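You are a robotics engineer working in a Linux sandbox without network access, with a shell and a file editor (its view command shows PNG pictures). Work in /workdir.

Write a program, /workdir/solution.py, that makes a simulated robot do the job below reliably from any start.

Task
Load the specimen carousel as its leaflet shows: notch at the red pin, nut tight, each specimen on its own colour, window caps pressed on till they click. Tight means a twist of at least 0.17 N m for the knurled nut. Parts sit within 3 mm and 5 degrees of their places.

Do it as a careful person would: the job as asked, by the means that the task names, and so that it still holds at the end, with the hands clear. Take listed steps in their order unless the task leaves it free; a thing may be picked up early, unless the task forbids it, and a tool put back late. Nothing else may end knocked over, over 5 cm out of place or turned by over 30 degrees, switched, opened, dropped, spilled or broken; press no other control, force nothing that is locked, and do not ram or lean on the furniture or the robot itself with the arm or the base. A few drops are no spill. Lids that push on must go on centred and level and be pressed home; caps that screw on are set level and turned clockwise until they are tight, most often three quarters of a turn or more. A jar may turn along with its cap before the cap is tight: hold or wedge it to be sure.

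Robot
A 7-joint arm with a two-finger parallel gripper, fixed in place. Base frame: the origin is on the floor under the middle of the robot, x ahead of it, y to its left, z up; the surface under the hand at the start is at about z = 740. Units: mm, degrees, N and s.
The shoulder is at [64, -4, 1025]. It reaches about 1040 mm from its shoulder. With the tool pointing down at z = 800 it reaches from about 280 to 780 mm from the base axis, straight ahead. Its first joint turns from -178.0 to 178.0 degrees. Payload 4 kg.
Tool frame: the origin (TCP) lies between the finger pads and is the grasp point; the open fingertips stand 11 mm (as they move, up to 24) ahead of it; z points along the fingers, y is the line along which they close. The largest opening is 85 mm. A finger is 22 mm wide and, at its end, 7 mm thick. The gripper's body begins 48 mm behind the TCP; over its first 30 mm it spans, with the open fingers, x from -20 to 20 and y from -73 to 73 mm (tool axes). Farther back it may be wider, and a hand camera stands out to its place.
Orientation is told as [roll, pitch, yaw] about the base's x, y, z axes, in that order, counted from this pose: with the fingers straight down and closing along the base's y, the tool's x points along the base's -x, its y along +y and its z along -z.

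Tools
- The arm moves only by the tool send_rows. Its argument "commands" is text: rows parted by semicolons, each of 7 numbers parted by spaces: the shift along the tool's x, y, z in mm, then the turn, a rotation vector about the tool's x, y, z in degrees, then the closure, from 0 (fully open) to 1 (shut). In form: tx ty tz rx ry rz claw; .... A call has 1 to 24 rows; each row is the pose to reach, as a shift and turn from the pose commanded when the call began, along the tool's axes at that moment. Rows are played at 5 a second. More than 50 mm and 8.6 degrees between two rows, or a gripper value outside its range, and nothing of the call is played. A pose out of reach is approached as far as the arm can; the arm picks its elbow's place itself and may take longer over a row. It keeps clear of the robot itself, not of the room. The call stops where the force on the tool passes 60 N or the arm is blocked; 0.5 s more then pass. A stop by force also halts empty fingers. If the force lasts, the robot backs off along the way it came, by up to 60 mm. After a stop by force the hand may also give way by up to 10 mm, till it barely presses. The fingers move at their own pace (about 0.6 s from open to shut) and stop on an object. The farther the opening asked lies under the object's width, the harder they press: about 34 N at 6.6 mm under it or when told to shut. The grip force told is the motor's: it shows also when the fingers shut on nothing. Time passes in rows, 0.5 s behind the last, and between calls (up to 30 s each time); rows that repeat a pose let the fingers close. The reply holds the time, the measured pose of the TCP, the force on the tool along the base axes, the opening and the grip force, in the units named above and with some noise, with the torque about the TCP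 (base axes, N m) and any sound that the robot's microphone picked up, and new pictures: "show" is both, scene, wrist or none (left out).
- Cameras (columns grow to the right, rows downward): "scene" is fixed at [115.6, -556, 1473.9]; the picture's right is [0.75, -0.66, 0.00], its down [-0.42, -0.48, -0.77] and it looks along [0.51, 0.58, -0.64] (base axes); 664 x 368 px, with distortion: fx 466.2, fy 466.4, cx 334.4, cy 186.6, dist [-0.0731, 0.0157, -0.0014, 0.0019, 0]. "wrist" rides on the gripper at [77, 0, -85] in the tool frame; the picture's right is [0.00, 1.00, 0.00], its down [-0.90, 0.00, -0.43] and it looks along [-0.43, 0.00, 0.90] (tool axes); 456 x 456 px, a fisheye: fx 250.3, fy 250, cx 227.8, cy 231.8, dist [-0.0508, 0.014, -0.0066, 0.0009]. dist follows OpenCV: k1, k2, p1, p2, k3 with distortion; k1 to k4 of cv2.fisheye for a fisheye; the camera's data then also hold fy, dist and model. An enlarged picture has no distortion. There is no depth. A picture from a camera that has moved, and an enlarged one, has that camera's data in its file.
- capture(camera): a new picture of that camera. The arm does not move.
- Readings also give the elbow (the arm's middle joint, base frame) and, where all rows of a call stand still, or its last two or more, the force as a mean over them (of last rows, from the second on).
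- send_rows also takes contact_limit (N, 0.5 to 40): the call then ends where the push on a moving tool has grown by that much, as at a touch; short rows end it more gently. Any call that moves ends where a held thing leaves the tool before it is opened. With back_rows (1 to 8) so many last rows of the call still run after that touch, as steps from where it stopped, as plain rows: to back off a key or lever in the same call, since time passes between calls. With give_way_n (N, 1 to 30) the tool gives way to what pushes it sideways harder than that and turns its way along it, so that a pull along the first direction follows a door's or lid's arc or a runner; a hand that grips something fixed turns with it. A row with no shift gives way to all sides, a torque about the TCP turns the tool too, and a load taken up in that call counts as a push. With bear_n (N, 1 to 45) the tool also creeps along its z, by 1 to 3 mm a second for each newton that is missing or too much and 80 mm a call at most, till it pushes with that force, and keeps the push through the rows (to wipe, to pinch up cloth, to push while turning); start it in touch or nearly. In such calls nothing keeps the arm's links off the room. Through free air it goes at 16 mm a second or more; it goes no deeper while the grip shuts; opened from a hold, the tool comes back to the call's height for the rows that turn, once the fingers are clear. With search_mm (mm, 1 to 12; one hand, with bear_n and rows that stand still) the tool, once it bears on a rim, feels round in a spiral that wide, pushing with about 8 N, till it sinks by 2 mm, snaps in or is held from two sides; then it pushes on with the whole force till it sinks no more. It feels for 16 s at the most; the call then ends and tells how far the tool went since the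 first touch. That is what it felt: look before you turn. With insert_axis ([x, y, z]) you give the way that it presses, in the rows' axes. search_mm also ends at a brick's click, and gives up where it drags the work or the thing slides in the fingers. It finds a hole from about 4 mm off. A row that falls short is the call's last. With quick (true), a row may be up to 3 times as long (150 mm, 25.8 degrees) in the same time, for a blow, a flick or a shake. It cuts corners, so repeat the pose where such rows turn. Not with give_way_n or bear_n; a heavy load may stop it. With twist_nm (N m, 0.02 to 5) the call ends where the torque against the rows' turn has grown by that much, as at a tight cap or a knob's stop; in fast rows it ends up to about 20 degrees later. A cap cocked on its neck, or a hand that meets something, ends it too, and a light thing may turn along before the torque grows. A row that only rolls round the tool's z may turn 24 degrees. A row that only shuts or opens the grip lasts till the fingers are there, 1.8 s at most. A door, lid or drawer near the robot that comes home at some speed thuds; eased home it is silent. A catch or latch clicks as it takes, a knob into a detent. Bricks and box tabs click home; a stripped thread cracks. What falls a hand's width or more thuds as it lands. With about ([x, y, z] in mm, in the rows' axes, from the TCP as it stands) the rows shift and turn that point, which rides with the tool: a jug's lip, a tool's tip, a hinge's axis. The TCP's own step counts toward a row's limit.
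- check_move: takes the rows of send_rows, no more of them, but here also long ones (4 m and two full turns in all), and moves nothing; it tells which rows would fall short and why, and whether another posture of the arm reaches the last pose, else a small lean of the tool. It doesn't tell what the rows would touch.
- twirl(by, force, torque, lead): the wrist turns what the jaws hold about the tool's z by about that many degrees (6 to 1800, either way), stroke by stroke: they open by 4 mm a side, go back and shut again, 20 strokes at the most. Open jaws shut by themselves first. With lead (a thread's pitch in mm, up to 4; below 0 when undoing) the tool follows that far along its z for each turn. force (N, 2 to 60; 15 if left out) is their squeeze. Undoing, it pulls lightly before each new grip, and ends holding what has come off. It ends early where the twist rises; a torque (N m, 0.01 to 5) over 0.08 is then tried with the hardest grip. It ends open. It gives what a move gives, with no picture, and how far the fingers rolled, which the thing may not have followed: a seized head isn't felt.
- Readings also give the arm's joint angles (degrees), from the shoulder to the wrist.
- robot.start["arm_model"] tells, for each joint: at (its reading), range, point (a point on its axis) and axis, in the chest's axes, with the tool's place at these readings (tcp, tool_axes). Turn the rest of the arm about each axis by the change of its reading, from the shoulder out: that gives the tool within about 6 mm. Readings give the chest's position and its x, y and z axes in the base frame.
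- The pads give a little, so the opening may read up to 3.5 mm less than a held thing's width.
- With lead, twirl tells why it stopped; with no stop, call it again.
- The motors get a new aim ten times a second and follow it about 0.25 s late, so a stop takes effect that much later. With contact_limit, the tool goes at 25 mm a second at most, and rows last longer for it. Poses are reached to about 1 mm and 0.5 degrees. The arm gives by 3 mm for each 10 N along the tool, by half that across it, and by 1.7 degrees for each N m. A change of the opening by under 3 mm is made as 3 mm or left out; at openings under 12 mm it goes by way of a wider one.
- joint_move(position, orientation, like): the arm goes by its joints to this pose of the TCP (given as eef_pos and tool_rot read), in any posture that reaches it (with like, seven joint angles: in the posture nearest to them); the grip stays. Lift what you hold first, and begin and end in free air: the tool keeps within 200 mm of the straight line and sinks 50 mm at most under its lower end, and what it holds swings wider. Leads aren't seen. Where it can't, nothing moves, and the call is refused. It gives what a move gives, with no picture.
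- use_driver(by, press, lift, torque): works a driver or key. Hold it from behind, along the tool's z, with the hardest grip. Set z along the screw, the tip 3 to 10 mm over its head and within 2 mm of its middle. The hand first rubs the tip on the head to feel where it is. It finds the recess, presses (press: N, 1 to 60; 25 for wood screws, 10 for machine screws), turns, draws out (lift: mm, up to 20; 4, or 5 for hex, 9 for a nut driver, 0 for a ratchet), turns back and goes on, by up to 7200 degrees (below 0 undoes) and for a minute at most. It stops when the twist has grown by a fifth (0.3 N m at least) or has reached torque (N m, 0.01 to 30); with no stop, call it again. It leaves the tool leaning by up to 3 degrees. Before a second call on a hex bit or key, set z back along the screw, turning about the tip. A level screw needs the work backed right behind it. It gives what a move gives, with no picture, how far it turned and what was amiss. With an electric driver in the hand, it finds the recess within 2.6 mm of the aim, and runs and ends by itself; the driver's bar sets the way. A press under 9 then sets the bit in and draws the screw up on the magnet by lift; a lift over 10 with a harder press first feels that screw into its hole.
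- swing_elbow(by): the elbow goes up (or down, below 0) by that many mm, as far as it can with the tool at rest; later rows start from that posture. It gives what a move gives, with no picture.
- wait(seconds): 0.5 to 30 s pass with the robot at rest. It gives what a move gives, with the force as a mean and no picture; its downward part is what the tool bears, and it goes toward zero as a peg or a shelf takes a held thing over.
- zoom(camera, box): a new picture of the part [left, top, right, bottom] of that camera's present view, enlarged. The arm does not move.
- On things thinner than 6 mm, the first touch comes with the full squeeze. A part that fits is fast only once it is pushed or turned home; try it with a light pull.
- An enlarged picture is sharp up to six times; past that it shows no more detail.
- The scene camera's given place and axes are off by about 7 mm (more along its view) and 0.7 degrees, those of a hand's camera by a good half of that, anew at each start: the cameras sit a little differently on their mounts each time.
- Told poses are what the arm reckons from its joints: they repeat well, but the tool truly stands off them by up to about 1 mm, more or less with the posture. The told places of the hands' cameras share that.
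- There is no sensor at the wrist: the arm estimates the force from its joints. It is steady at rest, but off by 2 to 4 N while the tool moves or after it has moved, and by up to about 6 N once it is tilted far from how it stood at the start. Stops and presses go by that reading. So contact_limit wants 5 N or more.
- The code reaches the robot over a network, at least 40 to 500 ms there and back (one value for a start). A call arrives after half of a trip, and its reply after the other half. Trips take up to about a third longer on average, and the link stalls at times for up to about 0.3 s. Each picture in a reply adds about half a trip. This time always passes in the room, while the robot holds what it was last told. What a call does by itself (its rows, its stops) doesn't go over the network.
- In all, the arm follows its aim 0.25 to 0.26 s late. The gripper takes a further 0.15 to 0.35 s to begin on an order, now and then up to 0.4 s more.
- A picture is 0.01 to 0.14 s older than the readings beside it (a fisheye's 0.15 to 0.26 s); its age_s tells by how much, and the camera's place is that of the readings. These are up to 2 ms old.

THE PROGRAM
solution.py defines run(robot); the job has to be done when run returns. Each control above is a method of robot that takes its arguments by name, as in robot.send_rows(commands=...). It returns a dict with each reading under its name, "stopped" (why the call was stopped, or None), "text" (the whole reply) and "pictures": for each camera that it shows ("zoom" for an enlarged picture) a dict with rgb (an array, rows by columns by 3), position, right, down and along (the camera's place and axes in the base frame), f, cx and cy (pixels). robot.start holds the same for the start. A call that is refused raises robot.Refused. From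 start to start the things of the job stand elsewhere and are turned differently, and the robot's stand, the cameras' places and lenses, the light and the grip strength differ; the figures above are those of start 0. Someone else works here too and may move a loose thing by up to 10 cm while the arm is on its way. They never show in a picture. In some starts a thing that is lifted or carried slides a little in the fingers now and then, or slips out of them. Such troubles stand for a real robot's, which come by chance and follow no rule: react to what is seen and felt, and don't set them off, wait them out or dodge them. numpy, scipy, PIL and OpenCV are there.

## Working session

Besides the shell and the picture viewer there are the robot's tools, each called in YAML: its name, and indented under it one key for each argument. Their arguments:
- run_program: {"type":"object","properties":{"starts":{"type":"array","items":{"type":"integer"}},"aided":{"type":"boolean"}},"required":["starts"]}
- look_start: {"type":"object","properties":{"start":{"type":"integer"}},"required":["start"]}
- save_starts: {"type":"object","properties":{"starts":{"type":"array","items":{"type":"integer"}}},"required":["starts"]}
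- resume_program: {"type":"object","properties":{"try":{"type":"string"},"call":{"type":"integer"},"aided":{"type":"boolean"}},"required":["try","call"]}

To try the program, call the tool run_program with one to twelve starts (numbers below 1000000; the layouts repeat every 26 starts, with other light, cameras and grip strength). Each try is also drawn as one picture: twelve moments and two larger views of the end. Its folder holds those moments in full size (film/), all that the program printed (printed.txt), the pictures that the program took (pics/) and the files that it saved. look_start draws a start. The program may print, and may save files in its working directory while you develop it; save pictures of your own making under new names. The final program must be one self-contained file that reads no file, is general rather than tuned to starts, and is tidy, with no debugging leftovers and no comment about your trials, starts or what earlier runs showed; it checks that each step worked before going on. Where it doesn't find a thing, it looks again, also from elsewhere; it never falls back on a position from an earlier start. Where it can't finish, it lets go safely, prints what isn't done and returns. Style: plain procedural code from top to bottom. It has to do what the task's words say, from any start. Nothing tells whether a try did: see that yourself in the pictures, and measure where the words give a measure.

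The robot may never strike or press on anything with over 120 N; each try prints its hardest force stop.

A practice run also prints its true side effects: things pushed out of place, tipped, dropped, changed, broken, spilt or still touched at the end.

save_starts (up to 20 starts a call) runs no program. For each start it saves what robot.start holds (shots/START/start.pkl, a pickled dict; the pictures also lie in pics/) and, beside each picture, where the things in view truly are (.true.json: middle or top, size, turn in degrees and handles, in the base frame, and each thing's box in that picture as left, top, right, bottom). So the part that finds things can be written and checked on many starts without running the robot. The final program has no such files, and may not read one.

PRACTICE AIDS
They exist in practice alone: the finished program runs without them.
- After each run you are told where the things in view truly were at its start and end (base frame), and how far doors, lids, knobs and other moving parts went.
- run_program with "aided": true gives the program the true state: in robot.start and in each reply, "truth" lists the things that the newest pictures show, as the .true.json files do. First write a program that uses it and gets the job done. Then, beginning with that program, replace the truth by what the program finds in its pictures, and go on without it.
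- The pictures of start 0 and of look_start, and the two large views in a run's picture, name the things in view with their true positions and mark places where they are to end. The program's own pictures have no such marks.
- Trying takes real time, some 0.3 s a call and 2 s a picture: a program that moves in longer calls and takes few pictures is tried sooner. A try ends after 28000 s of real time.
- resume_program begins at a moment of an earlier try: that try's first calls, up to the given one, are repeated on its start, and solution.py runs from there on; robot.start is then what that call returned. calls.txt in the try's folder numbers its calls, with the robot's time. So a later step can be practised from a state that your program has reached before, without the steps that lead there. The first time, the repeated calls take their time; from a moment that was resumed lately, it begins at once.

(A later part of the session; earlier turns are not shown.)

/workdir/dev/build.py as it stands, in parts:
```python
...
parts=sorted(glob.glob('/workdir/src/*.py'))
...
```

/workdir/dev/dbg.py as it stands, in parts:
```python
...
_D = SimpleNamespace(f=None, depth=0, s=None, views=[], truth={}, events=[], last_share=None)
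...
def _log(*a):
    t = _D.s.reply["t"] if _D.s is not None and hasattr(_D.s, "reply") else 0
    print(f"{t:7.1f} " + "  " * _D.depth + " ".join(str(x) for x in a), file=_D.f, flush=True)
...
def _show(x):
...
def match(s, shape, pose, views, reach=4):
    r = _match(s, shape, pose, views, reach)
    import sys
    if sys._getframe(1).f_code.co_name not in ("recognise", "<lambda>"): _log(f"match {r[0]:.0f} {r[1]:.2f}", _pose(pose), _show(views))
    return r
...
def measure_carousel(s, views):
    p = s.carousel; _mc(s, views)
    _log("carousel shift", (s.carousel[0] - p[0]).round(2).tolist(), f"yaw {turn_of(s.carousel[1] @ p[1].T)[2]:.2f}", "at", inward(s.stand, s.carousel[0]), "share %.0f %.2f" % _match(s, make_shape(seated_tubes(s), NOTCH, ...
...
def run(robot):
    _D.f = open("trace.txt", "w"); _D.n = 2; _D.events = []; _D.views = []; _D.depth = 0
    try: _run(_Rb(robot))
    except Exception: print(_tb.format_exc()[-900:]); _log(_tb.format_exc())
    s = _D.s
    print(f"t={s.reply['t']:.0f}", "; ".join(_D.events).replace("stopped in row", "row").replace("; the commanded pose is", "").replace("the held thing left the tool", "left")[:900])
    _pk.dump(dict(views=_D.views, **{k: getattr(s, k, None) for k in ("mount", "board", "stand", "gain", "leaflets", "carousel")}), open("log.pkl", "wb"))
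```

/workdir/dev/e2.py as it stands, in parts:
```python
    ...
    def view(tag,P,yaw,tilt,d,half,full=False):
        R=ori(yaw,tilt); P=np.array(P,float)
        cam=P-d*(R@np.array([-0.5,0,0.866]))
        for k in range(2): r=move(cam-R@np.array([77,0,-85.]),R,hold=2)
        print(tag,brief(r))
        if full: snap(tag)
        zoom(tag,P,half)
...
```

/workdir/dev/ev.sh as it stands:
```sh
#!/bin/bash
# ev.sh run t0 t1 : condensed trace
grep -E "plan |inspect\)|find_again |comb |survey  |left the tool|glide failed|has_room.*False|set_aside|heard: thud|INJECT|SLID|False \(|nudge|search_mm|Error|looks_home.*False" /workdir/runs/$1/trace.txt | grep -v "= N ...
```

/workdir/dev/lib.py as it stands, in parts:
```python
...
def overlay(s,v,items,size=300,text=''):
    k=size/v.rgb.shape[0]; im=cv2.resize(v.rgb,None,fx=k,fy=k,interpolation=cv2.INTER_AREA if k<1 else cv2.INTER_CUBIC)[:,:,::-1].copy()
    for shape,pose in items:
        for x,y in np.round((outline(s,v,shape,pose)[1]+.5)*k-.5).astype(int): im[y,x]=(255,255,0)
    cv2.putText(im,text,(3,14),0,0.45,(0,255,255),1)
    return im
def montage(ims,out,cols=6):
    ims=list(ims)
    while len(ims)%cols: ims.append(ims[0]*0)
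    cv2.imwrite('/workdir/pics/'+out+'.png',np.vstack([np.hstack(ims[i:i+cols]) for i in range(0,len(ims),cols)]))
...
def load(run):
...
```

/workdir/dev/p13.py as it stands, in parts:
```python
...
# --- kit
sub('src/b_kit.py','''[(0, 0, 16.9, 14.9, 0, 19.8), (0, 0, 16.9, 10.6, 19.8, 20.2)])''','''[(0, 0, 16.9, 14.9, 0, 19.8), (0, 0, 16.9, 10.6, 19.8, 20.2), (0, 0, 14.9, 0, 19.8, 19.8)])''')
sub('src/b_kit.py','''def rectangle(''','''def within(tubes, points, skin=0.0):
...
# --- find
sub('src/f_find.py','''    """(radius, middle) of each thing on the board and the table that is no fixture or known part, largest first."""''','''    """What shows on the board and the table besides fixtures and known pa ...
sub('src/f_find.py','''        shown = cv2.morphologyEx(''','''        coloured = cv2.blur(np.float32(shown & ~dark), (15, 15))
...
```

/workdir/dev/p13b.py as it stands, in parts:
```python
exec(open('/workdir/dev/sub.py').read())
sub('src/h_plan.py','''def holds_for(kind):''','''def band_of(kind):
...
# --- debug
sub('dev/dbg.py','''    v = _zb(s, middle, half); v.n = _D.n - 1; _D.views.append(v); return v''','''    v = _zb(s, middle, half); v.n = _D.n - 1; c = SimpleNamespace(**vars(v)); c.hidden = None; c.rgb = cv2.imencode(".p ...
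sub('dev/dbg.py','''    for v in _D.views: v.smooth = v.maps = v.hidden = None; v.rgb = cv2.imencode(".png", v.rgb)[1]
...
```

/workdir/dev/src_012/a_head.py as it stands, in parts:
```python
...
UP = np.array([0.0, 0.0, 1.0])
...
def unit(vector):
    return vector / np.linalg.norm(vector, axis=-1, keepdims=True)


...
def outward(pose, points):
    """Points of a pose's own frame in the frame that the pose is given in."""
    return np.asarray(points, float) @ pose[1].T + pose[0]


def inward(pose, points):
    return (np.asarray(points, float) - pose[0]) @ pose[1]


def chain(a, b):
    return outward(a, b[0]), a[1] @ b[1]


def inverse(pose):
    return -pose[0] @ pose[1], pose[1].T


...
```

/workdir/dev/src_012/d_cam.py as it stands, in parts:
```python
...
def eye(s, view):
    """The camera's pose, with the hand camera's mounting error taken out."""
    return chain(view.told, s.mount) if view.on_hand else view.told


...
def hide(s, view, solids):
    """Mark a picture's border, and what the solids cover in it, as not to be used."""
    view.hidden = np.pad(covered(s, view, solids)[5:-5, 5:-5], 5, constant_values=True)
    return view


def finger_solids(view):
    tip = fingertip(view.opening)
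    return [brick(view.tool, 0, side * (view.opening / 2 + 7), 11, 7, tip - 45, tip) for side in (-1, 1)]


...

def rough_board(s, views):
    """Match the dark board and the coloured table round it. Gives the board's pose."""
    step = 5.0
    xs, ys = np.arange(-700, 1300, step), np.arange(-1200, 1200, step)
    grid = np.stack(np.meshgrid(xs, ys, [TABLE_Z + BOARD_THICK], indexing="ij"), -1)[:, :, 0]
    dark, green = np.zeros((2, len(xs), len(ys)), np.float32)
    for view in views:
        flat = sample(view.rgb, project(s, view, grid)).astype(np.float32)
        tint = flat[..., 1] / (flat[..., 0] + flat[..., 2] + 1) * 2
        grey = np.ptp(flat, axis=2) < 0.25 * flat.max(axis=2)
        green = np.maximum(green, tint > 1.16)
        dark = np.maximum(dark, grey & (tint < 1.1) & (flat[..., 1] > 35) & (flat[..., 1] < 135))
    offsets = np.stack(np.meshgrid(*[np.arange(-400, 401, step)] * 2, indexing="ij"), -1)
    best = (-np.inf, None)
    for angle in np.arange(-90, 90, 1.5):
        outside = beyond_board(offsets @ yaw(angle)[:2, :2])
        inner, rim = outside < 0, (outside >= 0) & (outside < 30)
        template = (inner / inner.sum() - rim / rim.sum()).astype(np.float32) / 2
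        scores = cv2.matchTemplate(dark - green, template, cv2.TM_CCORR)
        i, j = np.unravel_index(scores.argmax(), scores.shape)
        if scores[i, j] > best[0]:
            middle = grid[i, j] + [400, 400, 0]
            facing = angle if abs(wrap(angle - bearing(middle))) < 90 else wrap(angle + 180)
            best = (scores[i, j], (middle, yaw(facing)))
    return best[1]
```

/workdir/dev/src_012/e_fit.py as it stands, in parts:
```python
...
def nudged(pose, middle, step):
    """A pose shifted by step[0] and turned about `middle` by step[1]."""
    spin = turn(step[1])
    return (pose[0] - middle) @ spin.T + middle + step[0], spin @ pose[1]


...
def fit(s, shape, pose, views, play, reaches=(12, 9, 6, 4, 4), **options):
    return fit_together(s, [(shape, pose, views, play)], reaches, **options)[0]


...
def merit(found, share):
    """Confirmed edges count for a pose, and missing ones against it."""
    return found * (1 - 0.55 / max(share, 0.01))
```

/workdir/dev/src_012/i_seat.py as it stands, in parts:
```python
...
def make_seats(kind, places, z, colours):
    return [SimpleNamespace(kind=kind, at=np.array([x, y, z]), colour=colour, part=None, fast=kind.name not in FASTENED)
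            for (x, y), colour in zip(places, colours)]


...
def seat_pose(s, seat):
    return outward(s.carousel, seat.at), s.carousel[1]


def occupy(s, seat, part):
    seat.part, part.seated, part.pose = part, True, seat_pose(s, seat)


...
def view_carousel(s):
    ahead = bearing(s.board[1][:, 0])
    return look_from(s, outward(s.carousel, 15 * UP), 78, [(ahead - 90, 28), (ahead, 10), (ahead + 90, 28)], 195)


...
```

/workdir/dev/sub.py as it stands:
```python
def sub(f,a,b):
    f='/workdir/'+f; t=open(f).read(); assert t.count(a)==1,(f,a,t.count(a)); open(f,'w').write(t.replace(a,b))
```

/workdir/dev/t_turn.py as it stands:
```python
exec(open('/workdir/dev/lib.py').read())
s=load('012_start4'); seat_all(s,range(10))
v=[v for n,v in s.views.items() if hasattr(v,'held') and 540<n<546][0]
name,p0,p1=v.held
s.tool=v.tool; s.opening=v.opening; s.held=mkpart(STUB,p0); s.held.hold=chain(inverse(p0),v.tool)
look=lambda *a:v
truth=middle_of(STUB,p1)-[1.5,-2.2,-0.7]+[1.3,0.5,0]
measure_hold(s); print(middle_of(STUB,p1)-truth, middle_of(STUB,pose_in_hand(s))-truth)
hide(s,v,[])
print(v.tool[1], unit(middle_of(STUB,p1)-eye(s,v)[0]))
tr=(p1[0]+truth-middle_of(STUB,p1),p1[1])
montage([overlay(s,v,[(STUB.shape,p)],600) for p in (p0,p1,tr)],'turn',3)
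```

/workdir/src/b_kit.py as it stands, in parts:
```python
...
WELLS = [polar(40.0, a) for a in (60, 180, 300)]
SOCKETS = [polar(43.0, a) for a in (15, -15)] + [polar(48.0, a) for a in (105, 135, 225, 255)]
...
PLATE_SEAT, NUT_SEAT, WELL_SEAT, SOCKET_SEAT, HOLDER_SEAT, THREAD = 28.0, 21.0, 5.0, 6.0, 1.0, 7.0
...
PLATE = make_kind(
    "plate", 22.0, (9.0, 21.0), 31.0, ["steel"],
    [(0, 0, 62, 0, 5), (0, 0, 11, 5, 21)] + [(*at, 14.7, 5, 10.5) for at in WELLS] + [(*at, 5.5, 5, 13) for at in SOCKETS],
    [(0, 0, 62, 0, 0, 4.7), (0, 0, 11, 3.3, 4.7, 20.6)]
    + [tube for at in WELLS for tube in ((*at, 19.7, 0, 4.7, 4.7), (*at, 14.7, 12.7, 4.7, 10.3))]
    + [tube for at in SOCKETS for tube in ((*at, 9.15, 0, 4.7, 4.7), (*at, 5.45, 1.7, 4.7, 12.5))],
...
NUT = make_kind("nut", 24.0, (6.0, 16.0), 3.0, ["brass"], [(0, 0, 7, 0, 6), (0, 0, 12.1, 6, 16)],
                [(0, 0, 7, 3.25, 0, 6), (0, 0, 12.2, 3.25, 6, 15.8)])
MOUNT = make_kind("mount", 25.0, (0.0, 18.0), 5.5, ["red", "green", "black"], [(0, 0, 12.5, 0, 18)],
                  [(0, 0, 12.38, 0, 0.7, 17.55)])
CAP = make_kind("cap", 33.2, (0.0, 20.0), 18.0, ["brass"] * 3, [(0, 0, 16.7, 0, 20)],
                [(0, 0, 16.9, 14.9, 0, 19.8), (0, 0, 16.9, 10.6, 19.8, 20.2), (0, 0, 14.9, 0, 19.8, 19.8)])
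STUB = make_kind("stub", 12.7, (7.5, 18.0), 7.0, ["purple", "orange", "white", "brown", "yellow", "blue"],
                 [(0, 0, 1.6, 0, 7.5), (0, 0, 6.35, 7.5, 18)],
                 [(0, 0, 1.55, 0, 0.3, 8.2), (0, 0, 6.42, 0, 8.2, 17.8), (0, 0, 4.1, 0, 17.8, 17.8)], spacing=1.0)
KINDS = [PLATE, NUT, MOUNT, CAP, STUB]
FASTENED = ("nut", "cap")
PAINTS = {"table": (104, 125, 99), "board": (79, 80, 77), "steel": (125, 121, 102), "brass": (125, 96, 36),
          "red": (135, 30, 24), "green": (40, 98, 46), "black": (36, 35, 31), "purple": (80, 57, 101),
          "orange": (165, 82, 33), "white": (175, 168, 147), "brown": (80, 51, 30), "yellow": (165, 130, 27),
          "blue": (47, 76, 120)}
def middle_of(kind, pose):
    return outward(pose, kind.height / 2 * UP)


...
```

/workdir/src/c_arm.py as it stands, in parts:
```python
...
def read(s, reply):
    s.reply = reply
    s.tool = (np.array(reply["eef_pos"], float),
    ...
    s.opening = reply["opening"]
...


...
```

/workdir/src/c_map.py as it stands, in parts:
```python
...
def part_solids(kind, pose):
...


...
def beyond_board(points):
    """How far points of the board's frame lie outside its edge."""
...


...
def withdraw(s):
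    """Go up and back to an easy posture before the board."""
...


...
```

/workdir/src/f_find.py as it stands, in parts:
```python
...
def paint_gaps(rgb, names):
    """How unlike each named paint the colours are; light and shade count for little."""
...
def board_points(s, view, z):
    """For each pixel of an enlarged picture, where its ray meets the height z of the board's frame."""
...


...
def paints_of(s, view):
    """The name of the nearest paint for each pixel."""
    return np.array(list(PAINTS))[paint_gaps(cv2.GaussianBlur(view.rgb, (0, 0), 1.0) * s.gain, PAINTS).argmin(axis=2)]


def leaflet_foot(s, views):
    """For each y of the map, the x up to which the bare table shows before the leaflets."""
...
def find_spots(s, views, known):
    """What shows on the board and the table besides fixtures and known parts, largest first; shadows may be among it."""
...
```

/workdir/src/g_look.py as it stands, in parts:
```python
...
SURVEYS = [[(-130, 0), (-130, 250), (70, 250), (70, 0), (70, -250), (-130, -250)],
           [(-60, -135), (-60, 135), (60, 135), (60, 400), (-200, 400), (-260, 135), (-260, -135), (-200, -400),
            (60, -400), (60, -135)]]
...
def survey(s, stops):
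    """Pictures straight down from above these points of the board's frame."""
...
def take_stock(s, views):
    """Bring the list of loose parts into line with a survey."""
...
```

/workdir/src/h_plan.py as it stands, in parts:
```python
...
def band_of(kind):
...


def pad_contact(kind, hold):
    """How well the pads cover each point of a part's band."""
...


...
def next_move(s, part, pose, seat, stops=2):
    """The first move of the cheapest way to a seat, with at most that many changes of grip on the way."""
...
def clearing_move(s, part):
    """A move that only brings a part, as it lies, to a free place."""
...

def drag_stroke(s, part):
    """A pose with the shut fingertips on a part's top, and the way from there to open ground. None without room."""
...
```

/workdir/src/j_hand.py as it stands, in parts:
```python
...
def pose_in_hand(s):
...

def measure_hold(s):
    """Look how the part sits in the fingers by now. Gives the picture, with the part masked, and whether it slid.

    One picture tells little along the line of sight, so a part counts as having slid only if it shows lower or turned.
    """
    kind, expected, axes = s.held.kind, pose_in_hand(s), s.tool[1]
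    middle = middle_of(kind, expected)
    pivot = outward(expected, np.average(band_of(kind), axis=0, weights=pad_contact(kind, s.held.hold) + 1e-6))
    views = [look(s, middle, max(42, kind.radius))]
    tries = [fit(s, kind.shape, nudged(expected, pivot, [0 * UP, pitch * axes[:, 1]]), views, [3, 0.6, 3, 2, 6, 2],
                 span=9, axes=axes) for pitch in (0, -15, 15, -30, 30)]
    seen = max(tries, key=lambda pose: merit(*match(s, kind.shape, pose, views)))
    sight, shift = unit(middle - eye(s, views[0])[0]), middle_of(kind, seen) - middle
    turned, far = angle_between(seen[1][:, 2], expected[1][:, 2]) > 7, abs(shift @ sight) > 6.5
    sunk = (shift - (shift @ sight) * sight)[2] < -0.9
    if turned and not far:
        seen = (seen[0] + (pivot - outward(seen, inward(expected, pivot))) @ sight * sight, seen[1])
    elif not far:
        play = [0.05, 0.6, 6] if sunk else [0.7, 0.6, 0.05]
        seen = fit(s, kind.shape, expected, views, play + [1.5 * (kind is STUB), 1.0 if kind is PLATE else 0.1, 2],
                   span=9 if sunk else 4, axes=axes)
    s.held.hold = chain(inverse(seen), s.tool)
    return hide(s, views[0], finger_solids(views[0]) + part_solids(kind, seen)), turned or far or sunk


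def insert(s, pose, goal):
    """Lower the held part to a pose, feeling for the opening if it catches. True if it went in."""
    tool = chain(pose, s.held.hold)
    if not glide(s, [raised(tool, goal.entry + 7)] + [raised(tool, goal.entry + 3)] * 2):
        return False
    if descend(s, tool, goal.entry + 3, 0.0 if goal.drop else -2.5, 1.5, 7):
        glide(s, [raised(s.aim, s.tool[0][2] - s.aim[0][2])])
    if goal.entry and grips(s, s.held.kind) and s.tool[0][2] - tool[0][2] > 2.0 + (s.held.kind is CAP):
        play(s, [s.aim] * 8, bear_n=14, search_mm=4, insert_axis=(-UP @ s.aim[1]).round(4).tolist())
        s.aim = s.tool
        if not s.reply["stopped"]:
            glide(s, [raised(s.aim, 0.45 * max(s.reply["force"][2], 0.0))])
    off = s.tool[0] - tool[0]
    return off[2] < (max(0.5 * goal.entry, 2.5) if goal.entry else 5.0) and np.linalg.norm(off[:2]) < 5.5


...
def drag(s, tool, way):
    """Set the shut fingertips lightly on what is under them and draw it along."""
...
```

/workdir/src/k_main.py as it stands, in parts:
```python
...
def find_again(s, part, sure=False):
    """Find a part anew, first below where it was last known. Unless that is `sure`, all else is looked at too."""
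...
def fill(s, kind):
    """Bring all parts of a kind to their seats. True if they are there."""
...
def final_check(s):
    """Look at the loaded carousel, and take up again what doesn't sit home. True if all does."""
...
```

```bash
cd /workdir && python - <<'E'
t=open('/workdir/src/j_hand.py').read()
a=t.index('def measure_hold'); b=t.index('def insert')
t=t[:a]+'''def measure_hold(s):
    """Look how the part sits in the fingers by now. Gives the picture, with the part masked, and whether it slid.

    One picture tells little along the line of sight, so a part counts as having slid only where that shows plainly.
    """
    kind, expected, axes = s.held.kind, pose_in_hand(s), s.tool[1]
    middle = middle_of(kind, expected)
    pivot = outward(expected, np.average(band_of(kind), axis=0, weights=pad_contact(kind, s.held.hold) + 1e-6))
    views = [look(s, middle, max(42, kind.radius))]
    wobble = [1.5 * (kind is STUB), 1.0 if kind is PLATE else 0.1, 2]
    straight = fit(s, kind.shape, expected, views, [3, 0.6, 3] + wobble, span=9, axes=axes)
    tries = [fit(s, kind.shape, nudged(expected, pivot, [0 * UP, pitch * axes[:, 1]]), views, [3, 0.6, 3, 2, 6, 2],
                 span=9, axes=axes) for pitch in (0, -15, 15, -30, 30)]
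    askew = max(tries, key=lambda pose: merit(*match(s, kind.shape, pose, views)))
    turned = match(s, kind.shape, askew, views)[1] > match(s, kind.shape, straight, views)[1] + 0.08
    sight, shift = unit(middle - eye(s, views[0])[0]), straight[0] - expected[0]
    sunk = (shift - (shift @ sight) * sight)[2] < -0.9 or shift @ sight > 6.5
    if turned:
        seen = (askew[0] + (pivot - outward(askew, inward(expected, pivot))) @ sight * sight, askew[1])
    else:
        seen = fit(s, kind.shape, expected, views, ([0.05, 0.6, 6] if sunk else [0.7, 0.6, 0.05]) + wobble,
                   span=9 if sunk else 4, axes=axes)
    s.held.hold = chain(inverse(seen), s.tool)
    return hide(s, views[0], finger_solids(views[0]) + part_solids(kind, seen)), turned or sunk


'''+t[b:]
open('/workdir/src/j_hand.py','w').write(t)
exec(open('/workdir/dev/sub.py').read())
sub('dev/dbg.py','("recognise", "<lambda>")','("recognise", "<lambda>", "measure_hold")')
E
python dev/t_turn.py | head -1
cat > dev/resume.py <<'E'

# ---- practice only: go on from a moment of an earlier try, with its measured state
def _restore(s):
    for k, x in _STATE.items(): setattr(s, k, (np.array(x[0]), np.array(x[1])) if isinstance(x, tuple) else np.array(x, np.float32 if k == "gain" else float))
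    _D.s = s
    s.seats = make_seats(PLATE, [(0, 0)], 0.0, [0]); p = SimpleNamespace(kind=PLATE, tones=np.zeros(1), hold=None, gap=None)
    s.parts = [p]; occupy(s, s.seats[0], p); withdraw(s)
    views = view_carousel(s); measure_carousel(s, views)
    s.seats += make_seats(NUT, [(0, 0)], NUT_SEAT, [0]) + make_seats(MOUNT, WELLS, WELL_SEAT, [0, 2, 1]) + make_seats(CAP, WELLS, WELL_SEAT, range(3)) + make_seats(STUB, SOCKETS, SOCKET_SEAT, range(6))
    for i, seat in enumerate(s.seats[1:], 1):
        if i in _FILLED:
            p = SimpleNamespace(kind=seat.kind, tones=np.zeros(len(seat.kind.colours)), hold=None, gap=None); s.parts.append(p); occupy(s, seat, p); seat.fast = True
    take_stock(s, survey(s, SURVEYS[0]))
def load_carousel(s):
    _restore(s)
    return _task(s)
def _task(s):
    for kind in KINDS:
        if not fill(s, kind): return [kind.name]
    return [] if final_check(s) else ["check"]
_ma = measure_arm
def measure_arm(s):
    s.robot.start = dict(s.robot.start, **_MODEL); _ma(s)
E
cat > dev/mkres.py <<'E'
# mkres.py RUN "filled indices" [extra files]: build a solution that resumes with that run's state
import sys,pickle,subprocess,numpy as np
d=pickle.load(open(f'/workdir/runs/{sys.argv[1]}/log.pkl','rb'))
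st=pickle.load(open('/workdir/shots/0/start.pkl','rb'))
S={k:(tuple(np.asarray(y).tolist() for y in d[k]) if isinstance(d[k],tuple) else np.asarray(d[k]).round(3).tolist()) for k in ("mount","board","stand","gain","leaflets","carousel")}
open('/workdir/dev/_state.py','w').write(f"\n_STATE={S}\n_FILLED={sys.argv[2]}\n_MODEL={ {k:st[k] for k in ('arm_model','chest position')} }\n")
subprocess.run(['python','/workdir/dev/build.py','/workdir/dev/dbg.py','/workdir/dev/_state.py','/workdir/dev/resume.py']+sys.argv[3:])
E
dev/ev.sh 012_start35 900 2000 200 | tail -22; tail -3 runs/012_start35/calls.txt; grep read_seats runs/012_start35/trace.txt | sed 's/.*->//'
```

```text
[ 0.2 -2.7 -0.7] [-0.06 -0.2   0.8 ]
 1046.9 = <stub blue 0.10 b[-12. -94.3 6.4] tilt 90.0@122 err[ 0.2 -0.2 0.4] ttilt 90> (inspect) 
 1046.9 plan 27.0 goal(final=False entry=0.0 drop=0 b[ 28.6 202.8 6.3] tilt 90.0@-162) pitch 90 inhand [ 0. 0. 21.] j [ 13. 34. 0. 127. 0. 19. 35.] [18. 60. 0. 58. -0. 62. -0.]
 1080.8 find_again <stub white 0.07 b[ 28.6 202.8 6.3] tilt 90.0@-162 err[ 0.3 -4.5 0.3] ttilt 90> True
 1095.6 = <stub white 0.08 b[ 27.9 206.1 6.3] tilt 90.0@-162 err[-0.3 -1.2 0.3] ttilt 90> (inspect) 
 1095.6 plan 19.9 goal(final=True entry=7.0 drop=0.0 b[-13.5 47. 34. ] tilt 0.0@156) pitch 30 inhand [-7.5 -0. 22. ] j [ 19. 58. 0. 121. -1. -60. 0.] [21. 54. 0. 73. 33. 64. 61.]
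 1142.9 plan 26.7 goal(final=False entry=0.0 drop=0 b[ 28.6 202.8 6.3] tilt 90.0@-162) pitch 90 inhand [ 0. -0. 21.] j [-26. 42. 0. 105. -0. 33. -7.] [18. 60. 0. 58. -0. 62. -0.]
 1167.0 #499 send_rows {} p [466.3, -197.5, 797.4] F [-1.0, -0.9, -0.5] open 0.0 q [-28, 38, -2, 104, 2, 38, -9] stopped in row 4: the held thing left the tool
 1168.5 glide failed #499 ([ 466.3 -197.2 797.3] lean 0) ([ 466.3 -197.5 797.4] lean 0) [-28.0, 38.2, -2.5, 104.2, 2.0, 37.6, -8.6] stopped in row 4: the held thing left the tool
 1168.5 = False (pick) 
 1168.5 find_again <stub yellow 0.16 b[-176.9 -203. 24.7] tilt 90.0@147 err[-34.6 11.6 30.7] ttilt 90> False
 1175.5 survey
 1229.2 = <stub yellow 0.18 b[-157.7 -213.3 -5.7] tilt 90.0@28 err[ 1.1 -0.4 0.3] ttilt 90> (inspect) 
 1229.2 plan 60.0 None
 1229.2 plan 60.0 None
 1229.2 plan 32.7 goal(final=False entry=0.0 drop=0 b[ 28.6 202.8 6.3] tilt 90.0@-162) pitch 90 inhand [-5. -0. 21.] j [-11. 50. 0. 80. -5. 46. -44.] [18. 61. 0. 56. 0. 63. -0.]
 1281.3 find_again <stub blue 0.10 b[ 28.6 202.8 6.3] tilt 90.0@-162 err[-0.7 -1.5 0.3] ttilt 90> True
 1301.3 = <stub blue 0.12 b[ 29.3 202.8 6.3] tilt 90.0@-163 err[ 0. -1.3 0.3] ttilt 90> (inspect) 
 1301.3 plan 60.0 None
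 1301.3 plan 60.0 None
 1301.3 plan 19.9 goal(final=True entry=7.0 drop=0.0 b[-13.8 -45.9 34. ] tilt 0.0@159) pitch 30 inhand [-7.5 -0. 22. ] j [ 19. 58. 0. 121. -2. -60. 0.] [-22. 54. 0. 73. -33. 64. -61.]
 1364.7 plan 60.0 None
 1364.7 plan 60.0 None
569 1364.9 s zoom
570 1396.7 s send_rows
571 1400.3 s joint_move
 [seat(nut brass) seat(mount red) seat(mount black) seat(mount green) seat(cap brass) seat(cap brass) seat(cap brass) seat(stub purple) seat(stub orange) seat(stub white) seat(stub brown) seat(stub yellow) seat(stub blue)]  
```

```bash
cd /workdir && cat > dev/task_drag.py <<'E'

_task0 = _task
def _task(s):
    part = [p for p in s.parts if not p.seated][0]
    part.gap = 2.0
    _log("plan0", next_move(s, part, part.pose, seat_pose(s, s.seats[12]))[0], clearing_move(s, part)[0])
    for _ in range(2):
        part = [p for p in s.parts if not p.seated][0]
        stroke = drag_stroke(s, part)
        _log("stroke", _show(stroke))
        drag(s, *stroke); find_again(s, part, True)
    return _task0(s)
E
python dev/mkres.py 012_start35 "[1,2,3,4,5,6,7,8,9,10,11,13]" /workdir/dev/task_drag.py
```

```text
(no output)
```

resume_program:
  try: "012_start35"
  call: 571
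  aided: true

```text
start 35: the program crashed; ended at 1400 s after 0 calls; force stops 0; side effects: none; picture: runs/013_start35/film.png
truly, at the start (base frame, mm): carousel plate middle [704.0, 215.0, 762.0], turned -65.0 degrees; polished mount middle [502.0, 224.0, 749.0], turned 10.0 degrees; polished mount middle [577.0, 125.0, 761.0], turned -90.0 degrees; polished mount middle [577.0, 255.0, 761.0], turned -90.0 degrees; tall stub middle [469.0, -199.0, 746.0], turned 57.0 degrees; tall stub middle [658.0, -97.0, 761.0], turned -41.0 degrees; tall stub middle [532.0, -283.0, 761.0], turned -146.0 degrees; tall stub middle [479.0, -222.0, 749.0], turned -1.0 degrees; tall stub middle [633.0, -220.0, 761.0], turned -11.0 degrees; tall stub middle [797.0, 108.0, 749.0], turned -127.0 degrees; knurled nut middle [665.0, 95.0, 760.0], turned 93.0 degrees; window cap middle [751.0, -42.0, 762.0], turned -169.0 degrees; window cap middle [727.0, -185.0, 762.0], turned -90.0 degrees; window cap middle [716.0, -255.0, 762.0], turned -27.0 degrees
truly, at the end (base frame, mm): carousel plate middle [653.0, 0.0, 790.0], turned -90.0 degrees; polished mount middle [612.0, 0.0, 794.0], turned -1.0 degrees; polished mount middle [672.0, -35.0, 794.0], turned -110.0 degrees; polished mount middle [673.0, 34.0, 794.0], turned -86.0 degrees; tall stub middle [503.0, -210.0, 746.0], turned -62.0 degrees; tall stub middle [640.0, -46.0, 795.0], turned 114.0 degrees; tall stub middle [695.0, -11.0, 795.0], turned 3.0 degrees; tall stub middle [695.0, 11.0, 795.0], turned 18.0 degrees; tall stub middle [641.0, 46.0, 795.0], turned -130.0 degrees; tall stub middle [619.0, 34.0, 795.0], turned -91.0 degrees; knurled nut middle [653.0, 0.0, 809.0], turned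 -113.0 degrees; window cap middle [673.0, 35.0, 795.0], turned 121.0 degrees; window cap middle [673.0, -35.0, 795.0], turned -5.0 degrees; window cap middle [613.0, 0.0, 795.0], turned 38.0 degrees; loading stand middle [653.0, 0.0, 781.0], turned -90.0 degrees; carousel kit board middle [652.0, 0.0, 750.0], turned -90.0 degrees
Traceback (most recent call last):
  File "solution.py", line 1726, in run
    try: _run(_Rb(robot))
         ~~~~^^^^^^^^^^^^
  File "solution.py", line 1610, in run
    s.aim, s.wrist = s.tool, make_view(s, robot.start["pictures"]["wrist"])
                                          ~~~~~~~~~~~~~~~~~~~~~~~^^^^^^^^^
KeyError: 'wrist'

Traceback (most recent call last):
  File "solution.py", line 1729, in run
    print(f"t={s.reply['t']:.0f}", "; ".join(_D.events).replace("stopped in row", "row").replace("; the commanded pose is", "").replace("the held thing left the tool", "left")[:900])
               ^^^^^^^
AttributeError: 'NoneType' object has no attribute 'reply'
```

```bash
cd /workdir && cat >> dev/resume.py <<'E'
_run1 = _run
def _run(robot):
    robot.start = dict(robot.start, pictures=robot.capture(camera="wrist")["pictures"]); _run1(robot)
E
python dev/mkres.py 012_start35 "[1,2,3,4,5,6,7,8,9,10,11,13]" /workdir/dev/task_drag.py && tail -22 solution.py | cut -c1-160
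```

```text
def _task(s):
    for kind in KINDS:
        if not fill(s, kind): return [kind.name]
    return [] if final_check(s) else ["check"]
_ma = measure_arm
def measure_arm(s):
    s.robot.start = dict(s.robot.start, **_MODEL); _ma(s)
_run1 = _run
def _run(robot):
    robot.start = dict(robot.start, pictures=robot.capture(camera="wrist")["pictures"]); _run1(robot)

_task0 = _task
def _task(s):
    part = [p for p in s.parts if not p.seated][0]
    part.gap = 2.0
    _log("plan0", next_move(s, part, part.pose, seat_pose(s, s.seats[12]))[0], clearing_move(s, part)[0])
    for _ in range(2):
        part = [p for p in s.parts if not p.seated][0]
        stroke = drag_stroke(s, part)
        _log("stroke", _show(stroke))
        drag(s, *stroke); find_again(s, part, True)
    return _task0(s)
```

resume_program:
  try: "012_start35"
  call: 571
  aided: true

```text
start 35: the program ran to its end; ended at 1719 s after 150 calls; force stops 0; side effects: none; picture: runs/014_start35/film.png
truly, at the start (base frame, mm): carousel plate middle [704.0, 215.0, 762.0], turned -65.0 degrees; polished mount middle [502.0, 224.0, 749.0], turned 10.0 degrees; polished mount middle [577.0, 125.0, 761.0], turned -90.0 degrees; polished mount middle [577.0, 255.0, 761.0], turned -90.0 degrees; tall stub middle [469.0, -199.0, 746.0], turned 57.0 degrees; tall stub middle [658.0, -97.0, 761.0], turned -41.0 degrees; tall stub middle [532.0, -283.0, 761.0], turned -146.0 degrees; tall stub middle [479.0, -222.0, 749.0], turned -1.0 degrees; tall stub middle [633.0, -220.0, 761.0], turned -11.0 degrees; tall stub middle [797.0, 108.0, 749.0], turned -127.0 degrees; knurled nut middle [665.0, 95.0, 760.0], turned 93.0 degrees; window cap middle [751.0, -42.0,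 762.0], turned -169.0 degrees; window cap middle [727.0, -185.0, 762.0], turned -90.0 degrees; window cap middle [716.0, -255.0, 762.0], turned -27.0 degrees
truly, at the end (base frame, mm): carousel plate middle [653.0, 0.0, 790.0], turned -90.0 degrees; polished mount middle [612.0, 0.0, 794.0], turned -1.0 degrees; polished mount middle [672.0, -35.0, 794.0], turned -110.0 degrees; polished mount middle [673.0, 34.0, 794.0], turned -86.0 degrees; tall stub middle [619.0, -34.0, 795.0], turned 169.0 degrees; tall stub middle [640.0, -46.0, 795.0], turned 114.0 degrees; tall stub middle [695.0, -11.0, 795.0], turned 3.0 degrees; tall stub middle [695.0, 11.0, 795.0], turned 18.0 degrees; tall stub middle [641.0, 46.0, 795.0], turned -130.0 degrees; tall stub middle [619.0, 34.0, 795.0], turned -91.0 degrees; knurled nut middle [653.0, 0.0, 809.0], turned -113.0 degrees; window cap middle [673.0, 35.0, 795.0], turned 121.0 degrees; window cap middle [673.0, -35.0, 795.0], turned -5.0 degrees; window cap middle [613.0, 0.0, 795.0], turned 38.0 degrees; loading stand middle [653.0, 0.0, 781.0], turned -90.0 degrees; carousel kit board middle [652.0, 0.0, 750.0], turned -90.0 degrees
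The carousel is loaded.
t=1719 1510:drag(); 1553:find_again(stub); 1567:drag(); 1654:find_again(stub)
```

```bash
cd /workdir && grep -v "match \|carousel shift\|= \[v\|= None" runs/014_start35/trace.txt | sed 's/  */ /g' | cut -c1-230 | head -70
```

```text
 1401.3 #4 joint_move p [454.6, -1.2, 1040.4] F [-0.1, -0.7, -0.1] open 85.1 q [-2, 6, -2, 102, 0, 62, 0] 
 1402.2 swing_to ([ 454.1 -1.3 1040. ] lean 10) -> True 
 1415.8 survey [[-130 0] [-130 250] [70 250] [70 0] [70 -250] [-130 -250]]
 1435.1 take_stock [v13 v15 v17 v19 v21 v23]
 1435.1 spots spot(r59 [-165. 372.]) spot(r56 [-209. 302.]) spot(r24 [-243. 114.]) spot(r17 [-60. 397.]) spot(r14 [-27. 387.]) spot(r11 [ 128. -361.]) spot(r9 [ -60. -373.]) spot(r7 [ 5. 70.]) spot(r6 [ 132. -412.]) spot(r6 [-145.
 1435.1 inspect [stub] [594.3 395.5 761. ]
 1444.3 inspect [stub] [627.3 385.8 761. ]
 1450.4 inspect [stub] [410.8 112.3 761. ]
 1458.8 inspect [stub] [ 509.2 -210.2 761. ]
 1479.0 = <stub yellow 0.17 b[-157.7 -213.5 -5.7] tilt 90.0@29 err[ 1. -0.5 0.3] ttilt 90> (inspect) 
 1479.0 plan 39.2 goal(final=False entry=0.0 drop=0 b[ 28.6 202.8 6.3] tilt 90.0@-162) pitch 90 inhand [-10. 0. 21.] j [ -26. 44. 0. 98. -0. 38. -125.] [18. 61. 0. 55. -0. 64. -0.]
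 1479.0 plan0 39.159641086355236 9.929554406057495
 1479.0 stroke [([ 516.2 -209.3 776.2] lean 0) [-1. 0.3 0. ]]
 1479.0 drag ([ 516.2 -209.3 776.2] lean 0) [-1. 0.3 0. ]
 1502.1 #46 send_rows {'contact_limit': 5} p [516.9, -209.6, 776.2] F [-1.7, 0.2, 0.6] open 0.0 q [-26, 45, -1, 94, 1, 41, -6] stopped in row 13: touch
 1505.4 #47 send_rows {'contact_limit': 20} p [488.7, -200.9, 776.3] F [0.1, 0.0, 2.2] open 0.0 q [-26, 42, -1, 101, 1, 37, -6] 
 1509.6 find_again <stub yellow 0.17 b[-157.7 -213.5 -5.7] tilt 90.0@29 err[21. -2.5 0.3] ttilt 90> True
 1509.6 inspect [stub] [ 504. -210.5 746.3]
 1518.0 survey [[-130 0] [-130 250] [70 250] [70 0] [70 -250] [-130 -250]]
 1536.5 take_stock [v54 v56 v58 v60 v62 v64]
 1536.5 spots spot(r7 [12. 69.]) spot(r6 [-164. -208.])
 1536.5 inspect [stub] [ 489.3 -209.5 761. ]
 1553.0 = <stub yellow 0.17 b[-178.3 -212.1 -5.7] tilt 90.0@29 err[ 0.4 -1. 0.3] ttilt 90> (inspect) 
 1553.0 stroke [([ 493.1 -212.7 776.2] lean 0) [-0.9 0.5 0. ]]
 1553.0 drag ([ 493.1 -212.7 776.2] lean 0) [-0.9 0.5 0. ]
 1559.6 #74 send_rows {'contact_limit': 5} p [494.2, -212.5, 776.3] F [0.0, -0.3, 1.4] open 0.0 q [-34, 44, -12, 98, 14, 40, -1] stopped in row 15: touch
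 1563.2 #75 send_rows {'contact_limit': 20} p [469.2, -196.5, 776.3] F [1.5, -1.1, 4.0] open 0.0 q [-34, 41, -12, 104, 14, 35, -2] 
 1567.4 find_again <stub yellow 0.17 b[-178.3 -212.1 -5.7] tilt 90.0@29 err[ 15.4 -10. 0.3] ttilt 90> True
 1567.4 inspect [stub] [ 483.4 -209. 746.3]
 1574.8 survey [[-130 0] [-130 250] [70 250] [70 0] [70 -250] [-130 -250]]
 1593.6 take_stock [v82 v84 v86 v88 v90 v92]
 1593.6 spots spot(r10 [-150. 356.]) spot(r8 [-119. 413.]) spot(r7 [ 3. 70.]) spot(r6 [-179. -199.]) spot(r6 [-146. 409.]) spot(r5 [-200. 395.]) spot(r5 [-114. 384.]) spot(r5 [-186. 379.]) spot(r4 [-135. 416.]) spot(r3 [-157. 381.
 1593.6 inspect [stub] [535.2 412.1 761. ]
 1603.6 inspect [stub] [508.9 407.8 761. ]
 1609.2 inspect [stub] [454.6 394.2 761. ]
 1616.2 inspect [stub] [541. 382.3 761. ]
 1622.3 inspect [stub] [468.1 377.6 761. ]
 1628.1 inspect [stub] [504.7 355.1 761. ]
 1634.0 inspect [stub] [ 474.3 -200. 761. ]
 1653.9 = <stub yellow 0.15 b[-193.5 -202.6 -5.7] tilt 90.0@30 err[ 0.1 -0.4 0.3] ttilt 90> (inspect) 
 1653.9 plan 30.8 goal(final=True entry=7.0 drop=0.0 b[-35. -33.2 34. ] tilt 0.0@160) pitch 30 inhand [-7.5 -0. 21. ] j [ -5. 78. 0. 50. 31. 104. -152.] [-20. 42. 0. 103. -54. 34. -70.]
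 1653.9 carry <stub yellow 0.15 b[-193.5 -202.6 -5.7] tilt 90.0@30 err[ 0.1 -0.4 0.3] ttilt 90> seat(stub yellow) ([-14.7 -8.5 27.2] lean 30) ([619.1 -34.6 786. ] lean 180) goal(final=True entry=7.0 drop=0.0 b[-35. -33.2 34. ] til
 1653.9 pick <stub yellow 0.15 b[-193.5 -202.6 -5.7] tilt 90.0@30 err[ 0.1 -0.4 0.3] ttilt 90> ([-14.7 -8.5 27.2] lean 30)
 1674.3 #128 send_rows {'contact_limit': 10} p [483.9, -190.4, 774.4] F [-2.3, 0.3, 0.2] open 22.1 q [8, 80, 36, 52, 4, 100, -135] 
 1676.2 #129 send_rows {'contact_limit': 8} p [484.1, -190.5, 763.5] F [-1.7, 1.1, -0.2] open 22.1 q [7, 81, 35, 51, 3, 100, -136] 
 1680.5 = True (pick) 
 1680.5 put ([619.1 -34.6 786. ] lean 180) goal(final=True entry=7.0 drop=0.0 b[-35. -33.2 34. ] tilt 0.0@160)
 1684.6 measure_hold 
 1684.6 hold shift [-0.21, -0.8, 0.0] turn [ 0.3 -0. -0.4] share 0.89 err[ 0.3 -0.6 0.8] ttilt 1 
 1684.6 has_room ([606.4 -46.2 813. ] lean 30) -> True 
 1684.6 insert ([619.2 -34.5 786. ] lean 180) goal(final=True entry=7.0 drop=0.0 b[-35. -33.2 34. ] tilt 0.0@160)
 1686.2 #135 send_rows {'contact_limit': 7} p [606.5, -46.6, 813.5] F [-2.3, 0.2, 5.8] open 12.4 q [-26, 43, -9, 102, -46, 30, -76] 
 1689.5 = True (insert) 
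 1689.5 = True (put) 
 1692.4 confirm <stub yellow 0.15 b[-35. -33.2 34. ] tilt 0.0@160 err[ 0.1 -0.6 0. ] ttilt 0> seat(stub yellow)
 1700.5 looks_home seat(stub yellow) [v140 v142] -> True 
 1700.5 = True (confirm) 
 1700.5 final_check 
 1712.3 looks_home seat(cap brass) [v144 v146 v149] -> True 
 1712.3 looks_home seat(cap brass) [v144 v146 v149] -> True 
 1712.3 looks_home seat(cap brass) [v144 v146 v149] -> True 
 1712.3 looks_home seat(stub purple) [v144 v146 v149] -> True 
 1712.3 looks_home seat(stub orange) [v144 v146 v149] -> True 
 1712.3 looks_home seat(stub white) [v144 v146 v149] -> True 
 1712.3 looks_home seat(stub brown) [v144 v146 v149] -> True 
 1712.3 looks_home seat(stub yellow) [v144 v146 v149] -> True 
 1712.3 looks_home seat(stub blue) [v144 v146 v149] -> True 
 1712.3 = True (final_check) 
 1714.2 #151 joint_move p [454.1, -1.3, 1040.3] F [-1.0, -0.7, 1.4] open 84.9 q [-4, 6, -4, 102, 0, 62, 0] 
 1718.9 swing_to ([ 454.1 -1.3 1040. ] lean 10) -> True 
```

```bash
cd /workdir && cat > dev/t_sp.py <<'E'
exec(open('/workdir/dev/lib.py').read())
s=load(sys.argv[1]); ims=[]; ims2=[]
for n in map(int,sys.argv[2:]):
    v=s.views[n]; ims.append(overlay(s,v,[],300,str(n)))
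    p=paints_of(s,v); im=np.zeros_like(v.rgb)
    for k,c in PAINTS.items(): im[p==k]=np.clip(np.array(c[::-1])*1.4,0,255)
    ims2.append(cv2.resize(im,(300,300),interpolation=cv2.INTER_NEAREST))
    print(n,np.median(v.rgb[beyond_board(board_points(s,v,0))<0],axis=0)*s.gain, np.percentile(v.rgb[(beyond_board(board_points(s,v,0))>20)],[20,50,80],axis=0).tolist())
print(s.gain)
montage(ims+ims2,'sp',len(ims))
E
python dev/t_sp.py 014_start35 13 15 17 56 84 92
```

```text
13 [84.37 85.16 82.29] [[113.0, 139.0, 109.0], [116.0, 142.0, 111.0], [118.0, 145.0, 114.0]]
15 [98.26 99.52 97.06] [[128.0, 158.0, 124.0], [133.0, 163.0, 129.0], [137.0, 168.0, 133.0]]
17 [83.3  84.13 82.29] [[104.0, 122.0, 96.0], [113.0, 137.0, 107.0], [158.0, 158.0, 136.0]]
56 [87.58 89.26 87.56] [[115.0, 142.0, 111.0], [120.0, 147.0, 116.0], [123.0, 151.0, 120.0]]
84 [91.85 93.37 91.78] [[121.0, 148.0, 116.0], [125.0, 154.0, 121.0], [129.0, 158.0, 125.0]]
92 [88.64 89.26 87.56] [[117.0, 144.0, 112.0], [122.0, 149.0, 117.0], [126.0, 153.0, 121.0]]
[1.07 1.03 1.05]
```

View /workdir/pics/sp.png

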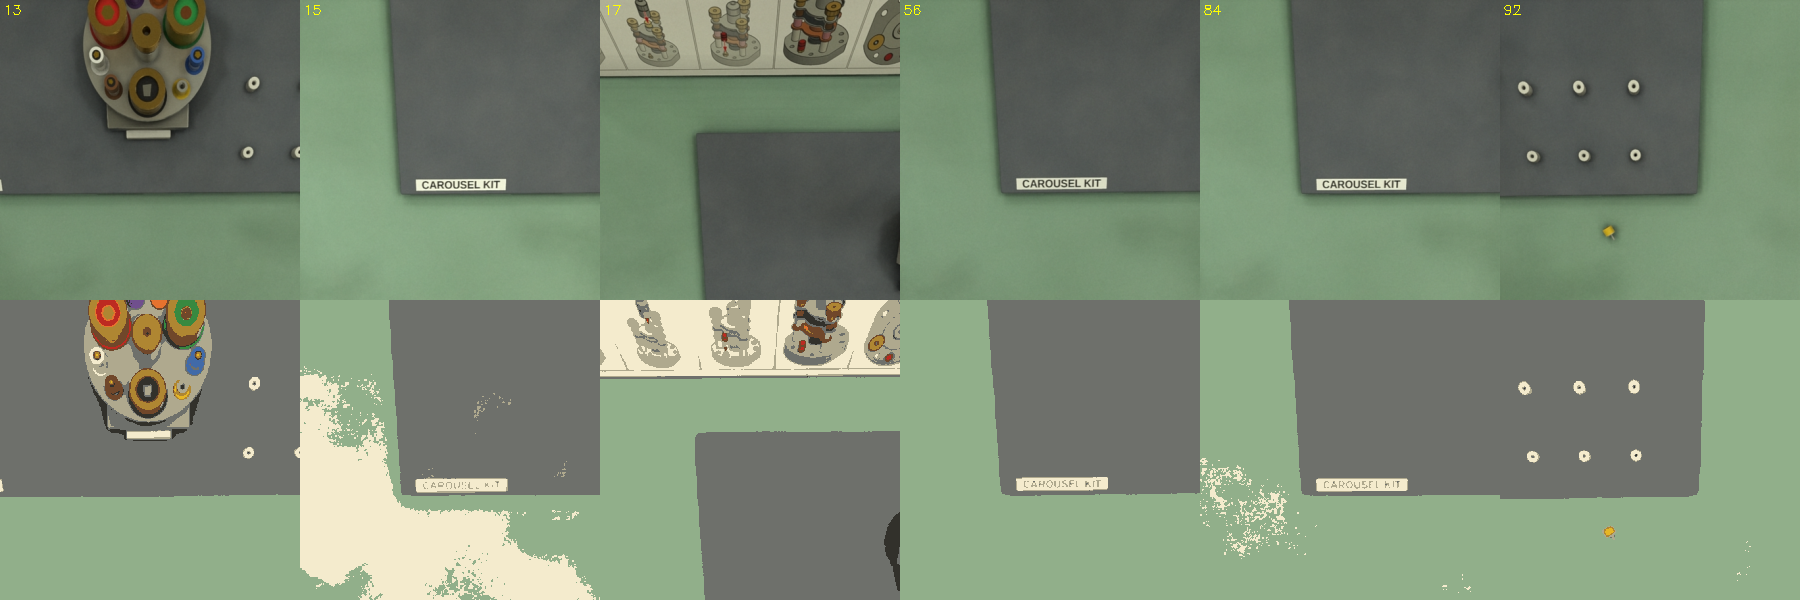

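```bash
cd /workdir && python - <<'E'
exec(open('/workdir/dev/sub.py').read())
sub('src/d_cam.py','''def rough_board(s, views):''','''def greenness(rgb):
    return 2 * rgb[..., 1] / (rgb[..., 0] + rgb[..., 2] + 1)


def rough_board(s, views):''')
sub('src/d_cam.py','''        tint = flat[..., 1] / (flat[..., 0] + flat[..., 2] + 1) * 2
''','''        tint = greenness(flat)
''')
sub('src/f_find.py','''    """The name of the nearest paint for each pixel."""
    return np.array(list(PAINTS))[paint_gaps(cv2.GaussianBlur(view.rgb, (0, 0), 1.0) * s.gain, PAINTS).argmin(axis=2)]
''','''    """The name of the nearest paint for each pixel. The board and the table tell how the picture was exposed."""
    rgb, on_board = cv2.GaussianBlur(view.rgb, (0, 0), 1.0) * s.gain, beyond_board(board_points(s, view, 0.0)) < 0
    ratios = rgb[..., 1] / np.where(on_board, PAINTS["board"][1], PAINTS["table"][1])
    exposure = np.median(np.append(ratios[on_board | (greenness(rgb) > 1.16)], 1.0))
    return np.array(list(PAINTS))[paint_gaps(rgb / exposure, PAINTS).argmin(axis=2)]
''')
sub('src/b_kit.py','"table": (104, 125, 99)','"table": (108, 131, 103)')
E
python dev/t_sp.py 014_start35 13 15 17 56 84 92 >/dev/null; cat > dev/t_sp2.py <<'E'
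exec(open('/workdir/dev/lib.py').read())
import re
for run in sys.argv[1:]:
    s=load(run); s.parts=[]
    l=[l for l in open(f'/workdir/runs/{run}/trace.txt') if 'take_stock' in l][0]
    vs=[s.views[int(n)] for n in re.findall(r'v(\d+)',l)]
    sp=find_spots(s,vs,[])
    print(run,len(sp),[(round(x.radius),'f'*int(x.faint)) if not x.faint else (round(x.radius),inward(s.board,x.at)[:2].round().tolist()) for x in sp], np.percentile(leaflet_foot(s,vs)-s.leaflets,[0,100]))
E
python dev/t_sp2.py 011_start0 011_start3 011_start6 011_start7 011_start9 011_start12 012_start2 012_start4 012_start35 | sed "s/, '')/)/g"
```

```text
011_start0 14 [(58), (19, [100.0, -186.0]), (18, [119.0, -50.0]), (18, [75.0, -253.0]), (14), (14), (13), (13), (7), (6), (6), (6), (6), (6)] [-2.  1.]
011_start3 14 [(58), (19, [99.0, -169.0]), (18, [123.0, -61.0]), (17), (14), (13), (13), (10), (7), (7), (6), (6), (6), (5)] [-1.  9.]
011_start6 14 [(58), (19, [110.0, -180.0]), (18, [53.0, -88.0]), (17), (14), (14), (13), (11, [-154.0, 220.0]), (7), (7), (6), (6), (6), (6)] [-56.   6.]
011_start7 14 [(58), (18, [77.0, -168.0]), (18, [106.0, -86.0]), (17), (14), (14, [-76.0, 189.0]), (13), (13), (7), (7), (6), (6), (6), (6)] [-43.   0.]
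011_start9 14 [(58), (18, [75.0, -183.0]), (18, [99.0, -43.0]), (17, [64.0, -255.0]), (14), (14), (13), (11, [-150.0, 225.0]), (7), (6), (6), (5), (5), (5)] [-14.   0.]
011_start12 14 [(59), (18, [75.0, -155.0]), (18, [80.0, -281.0]), (18, [57.0, -215.0]), (14), (14), (14), (9, [-161.0, 133.0]), (7), (7), (6), (6), (6), (6)] [-1.  1.]
012_start2 14 [(58), (19, [122.0, -238.0]), (19, [118.0, -50.0]), (18, [76.0, -184.0]), (14), (13), (13), (12), (7), (7), (7), (6), (6), (6)] [-2.  1.]
012_start4 15 [(58), (19, [120.0, -244.0]), (18, [121.0, -127.0]), (17, [89.0, -328.0]), (14), (14), (12), (12), (7), (7), (7), (6), (6), (6), (5)] [-2. 16.]
012_start35 15 [(58), (19, [98.0, -41.0]), (18, [74.0, -183.0]), (18, [63.0, -253.0]), (14), (14), (14), (12, [-150.0, 224.0]), (7), (6), (6), (6), (5), (5), (4, [35.0, 154.0])] [-1. 22.]
```

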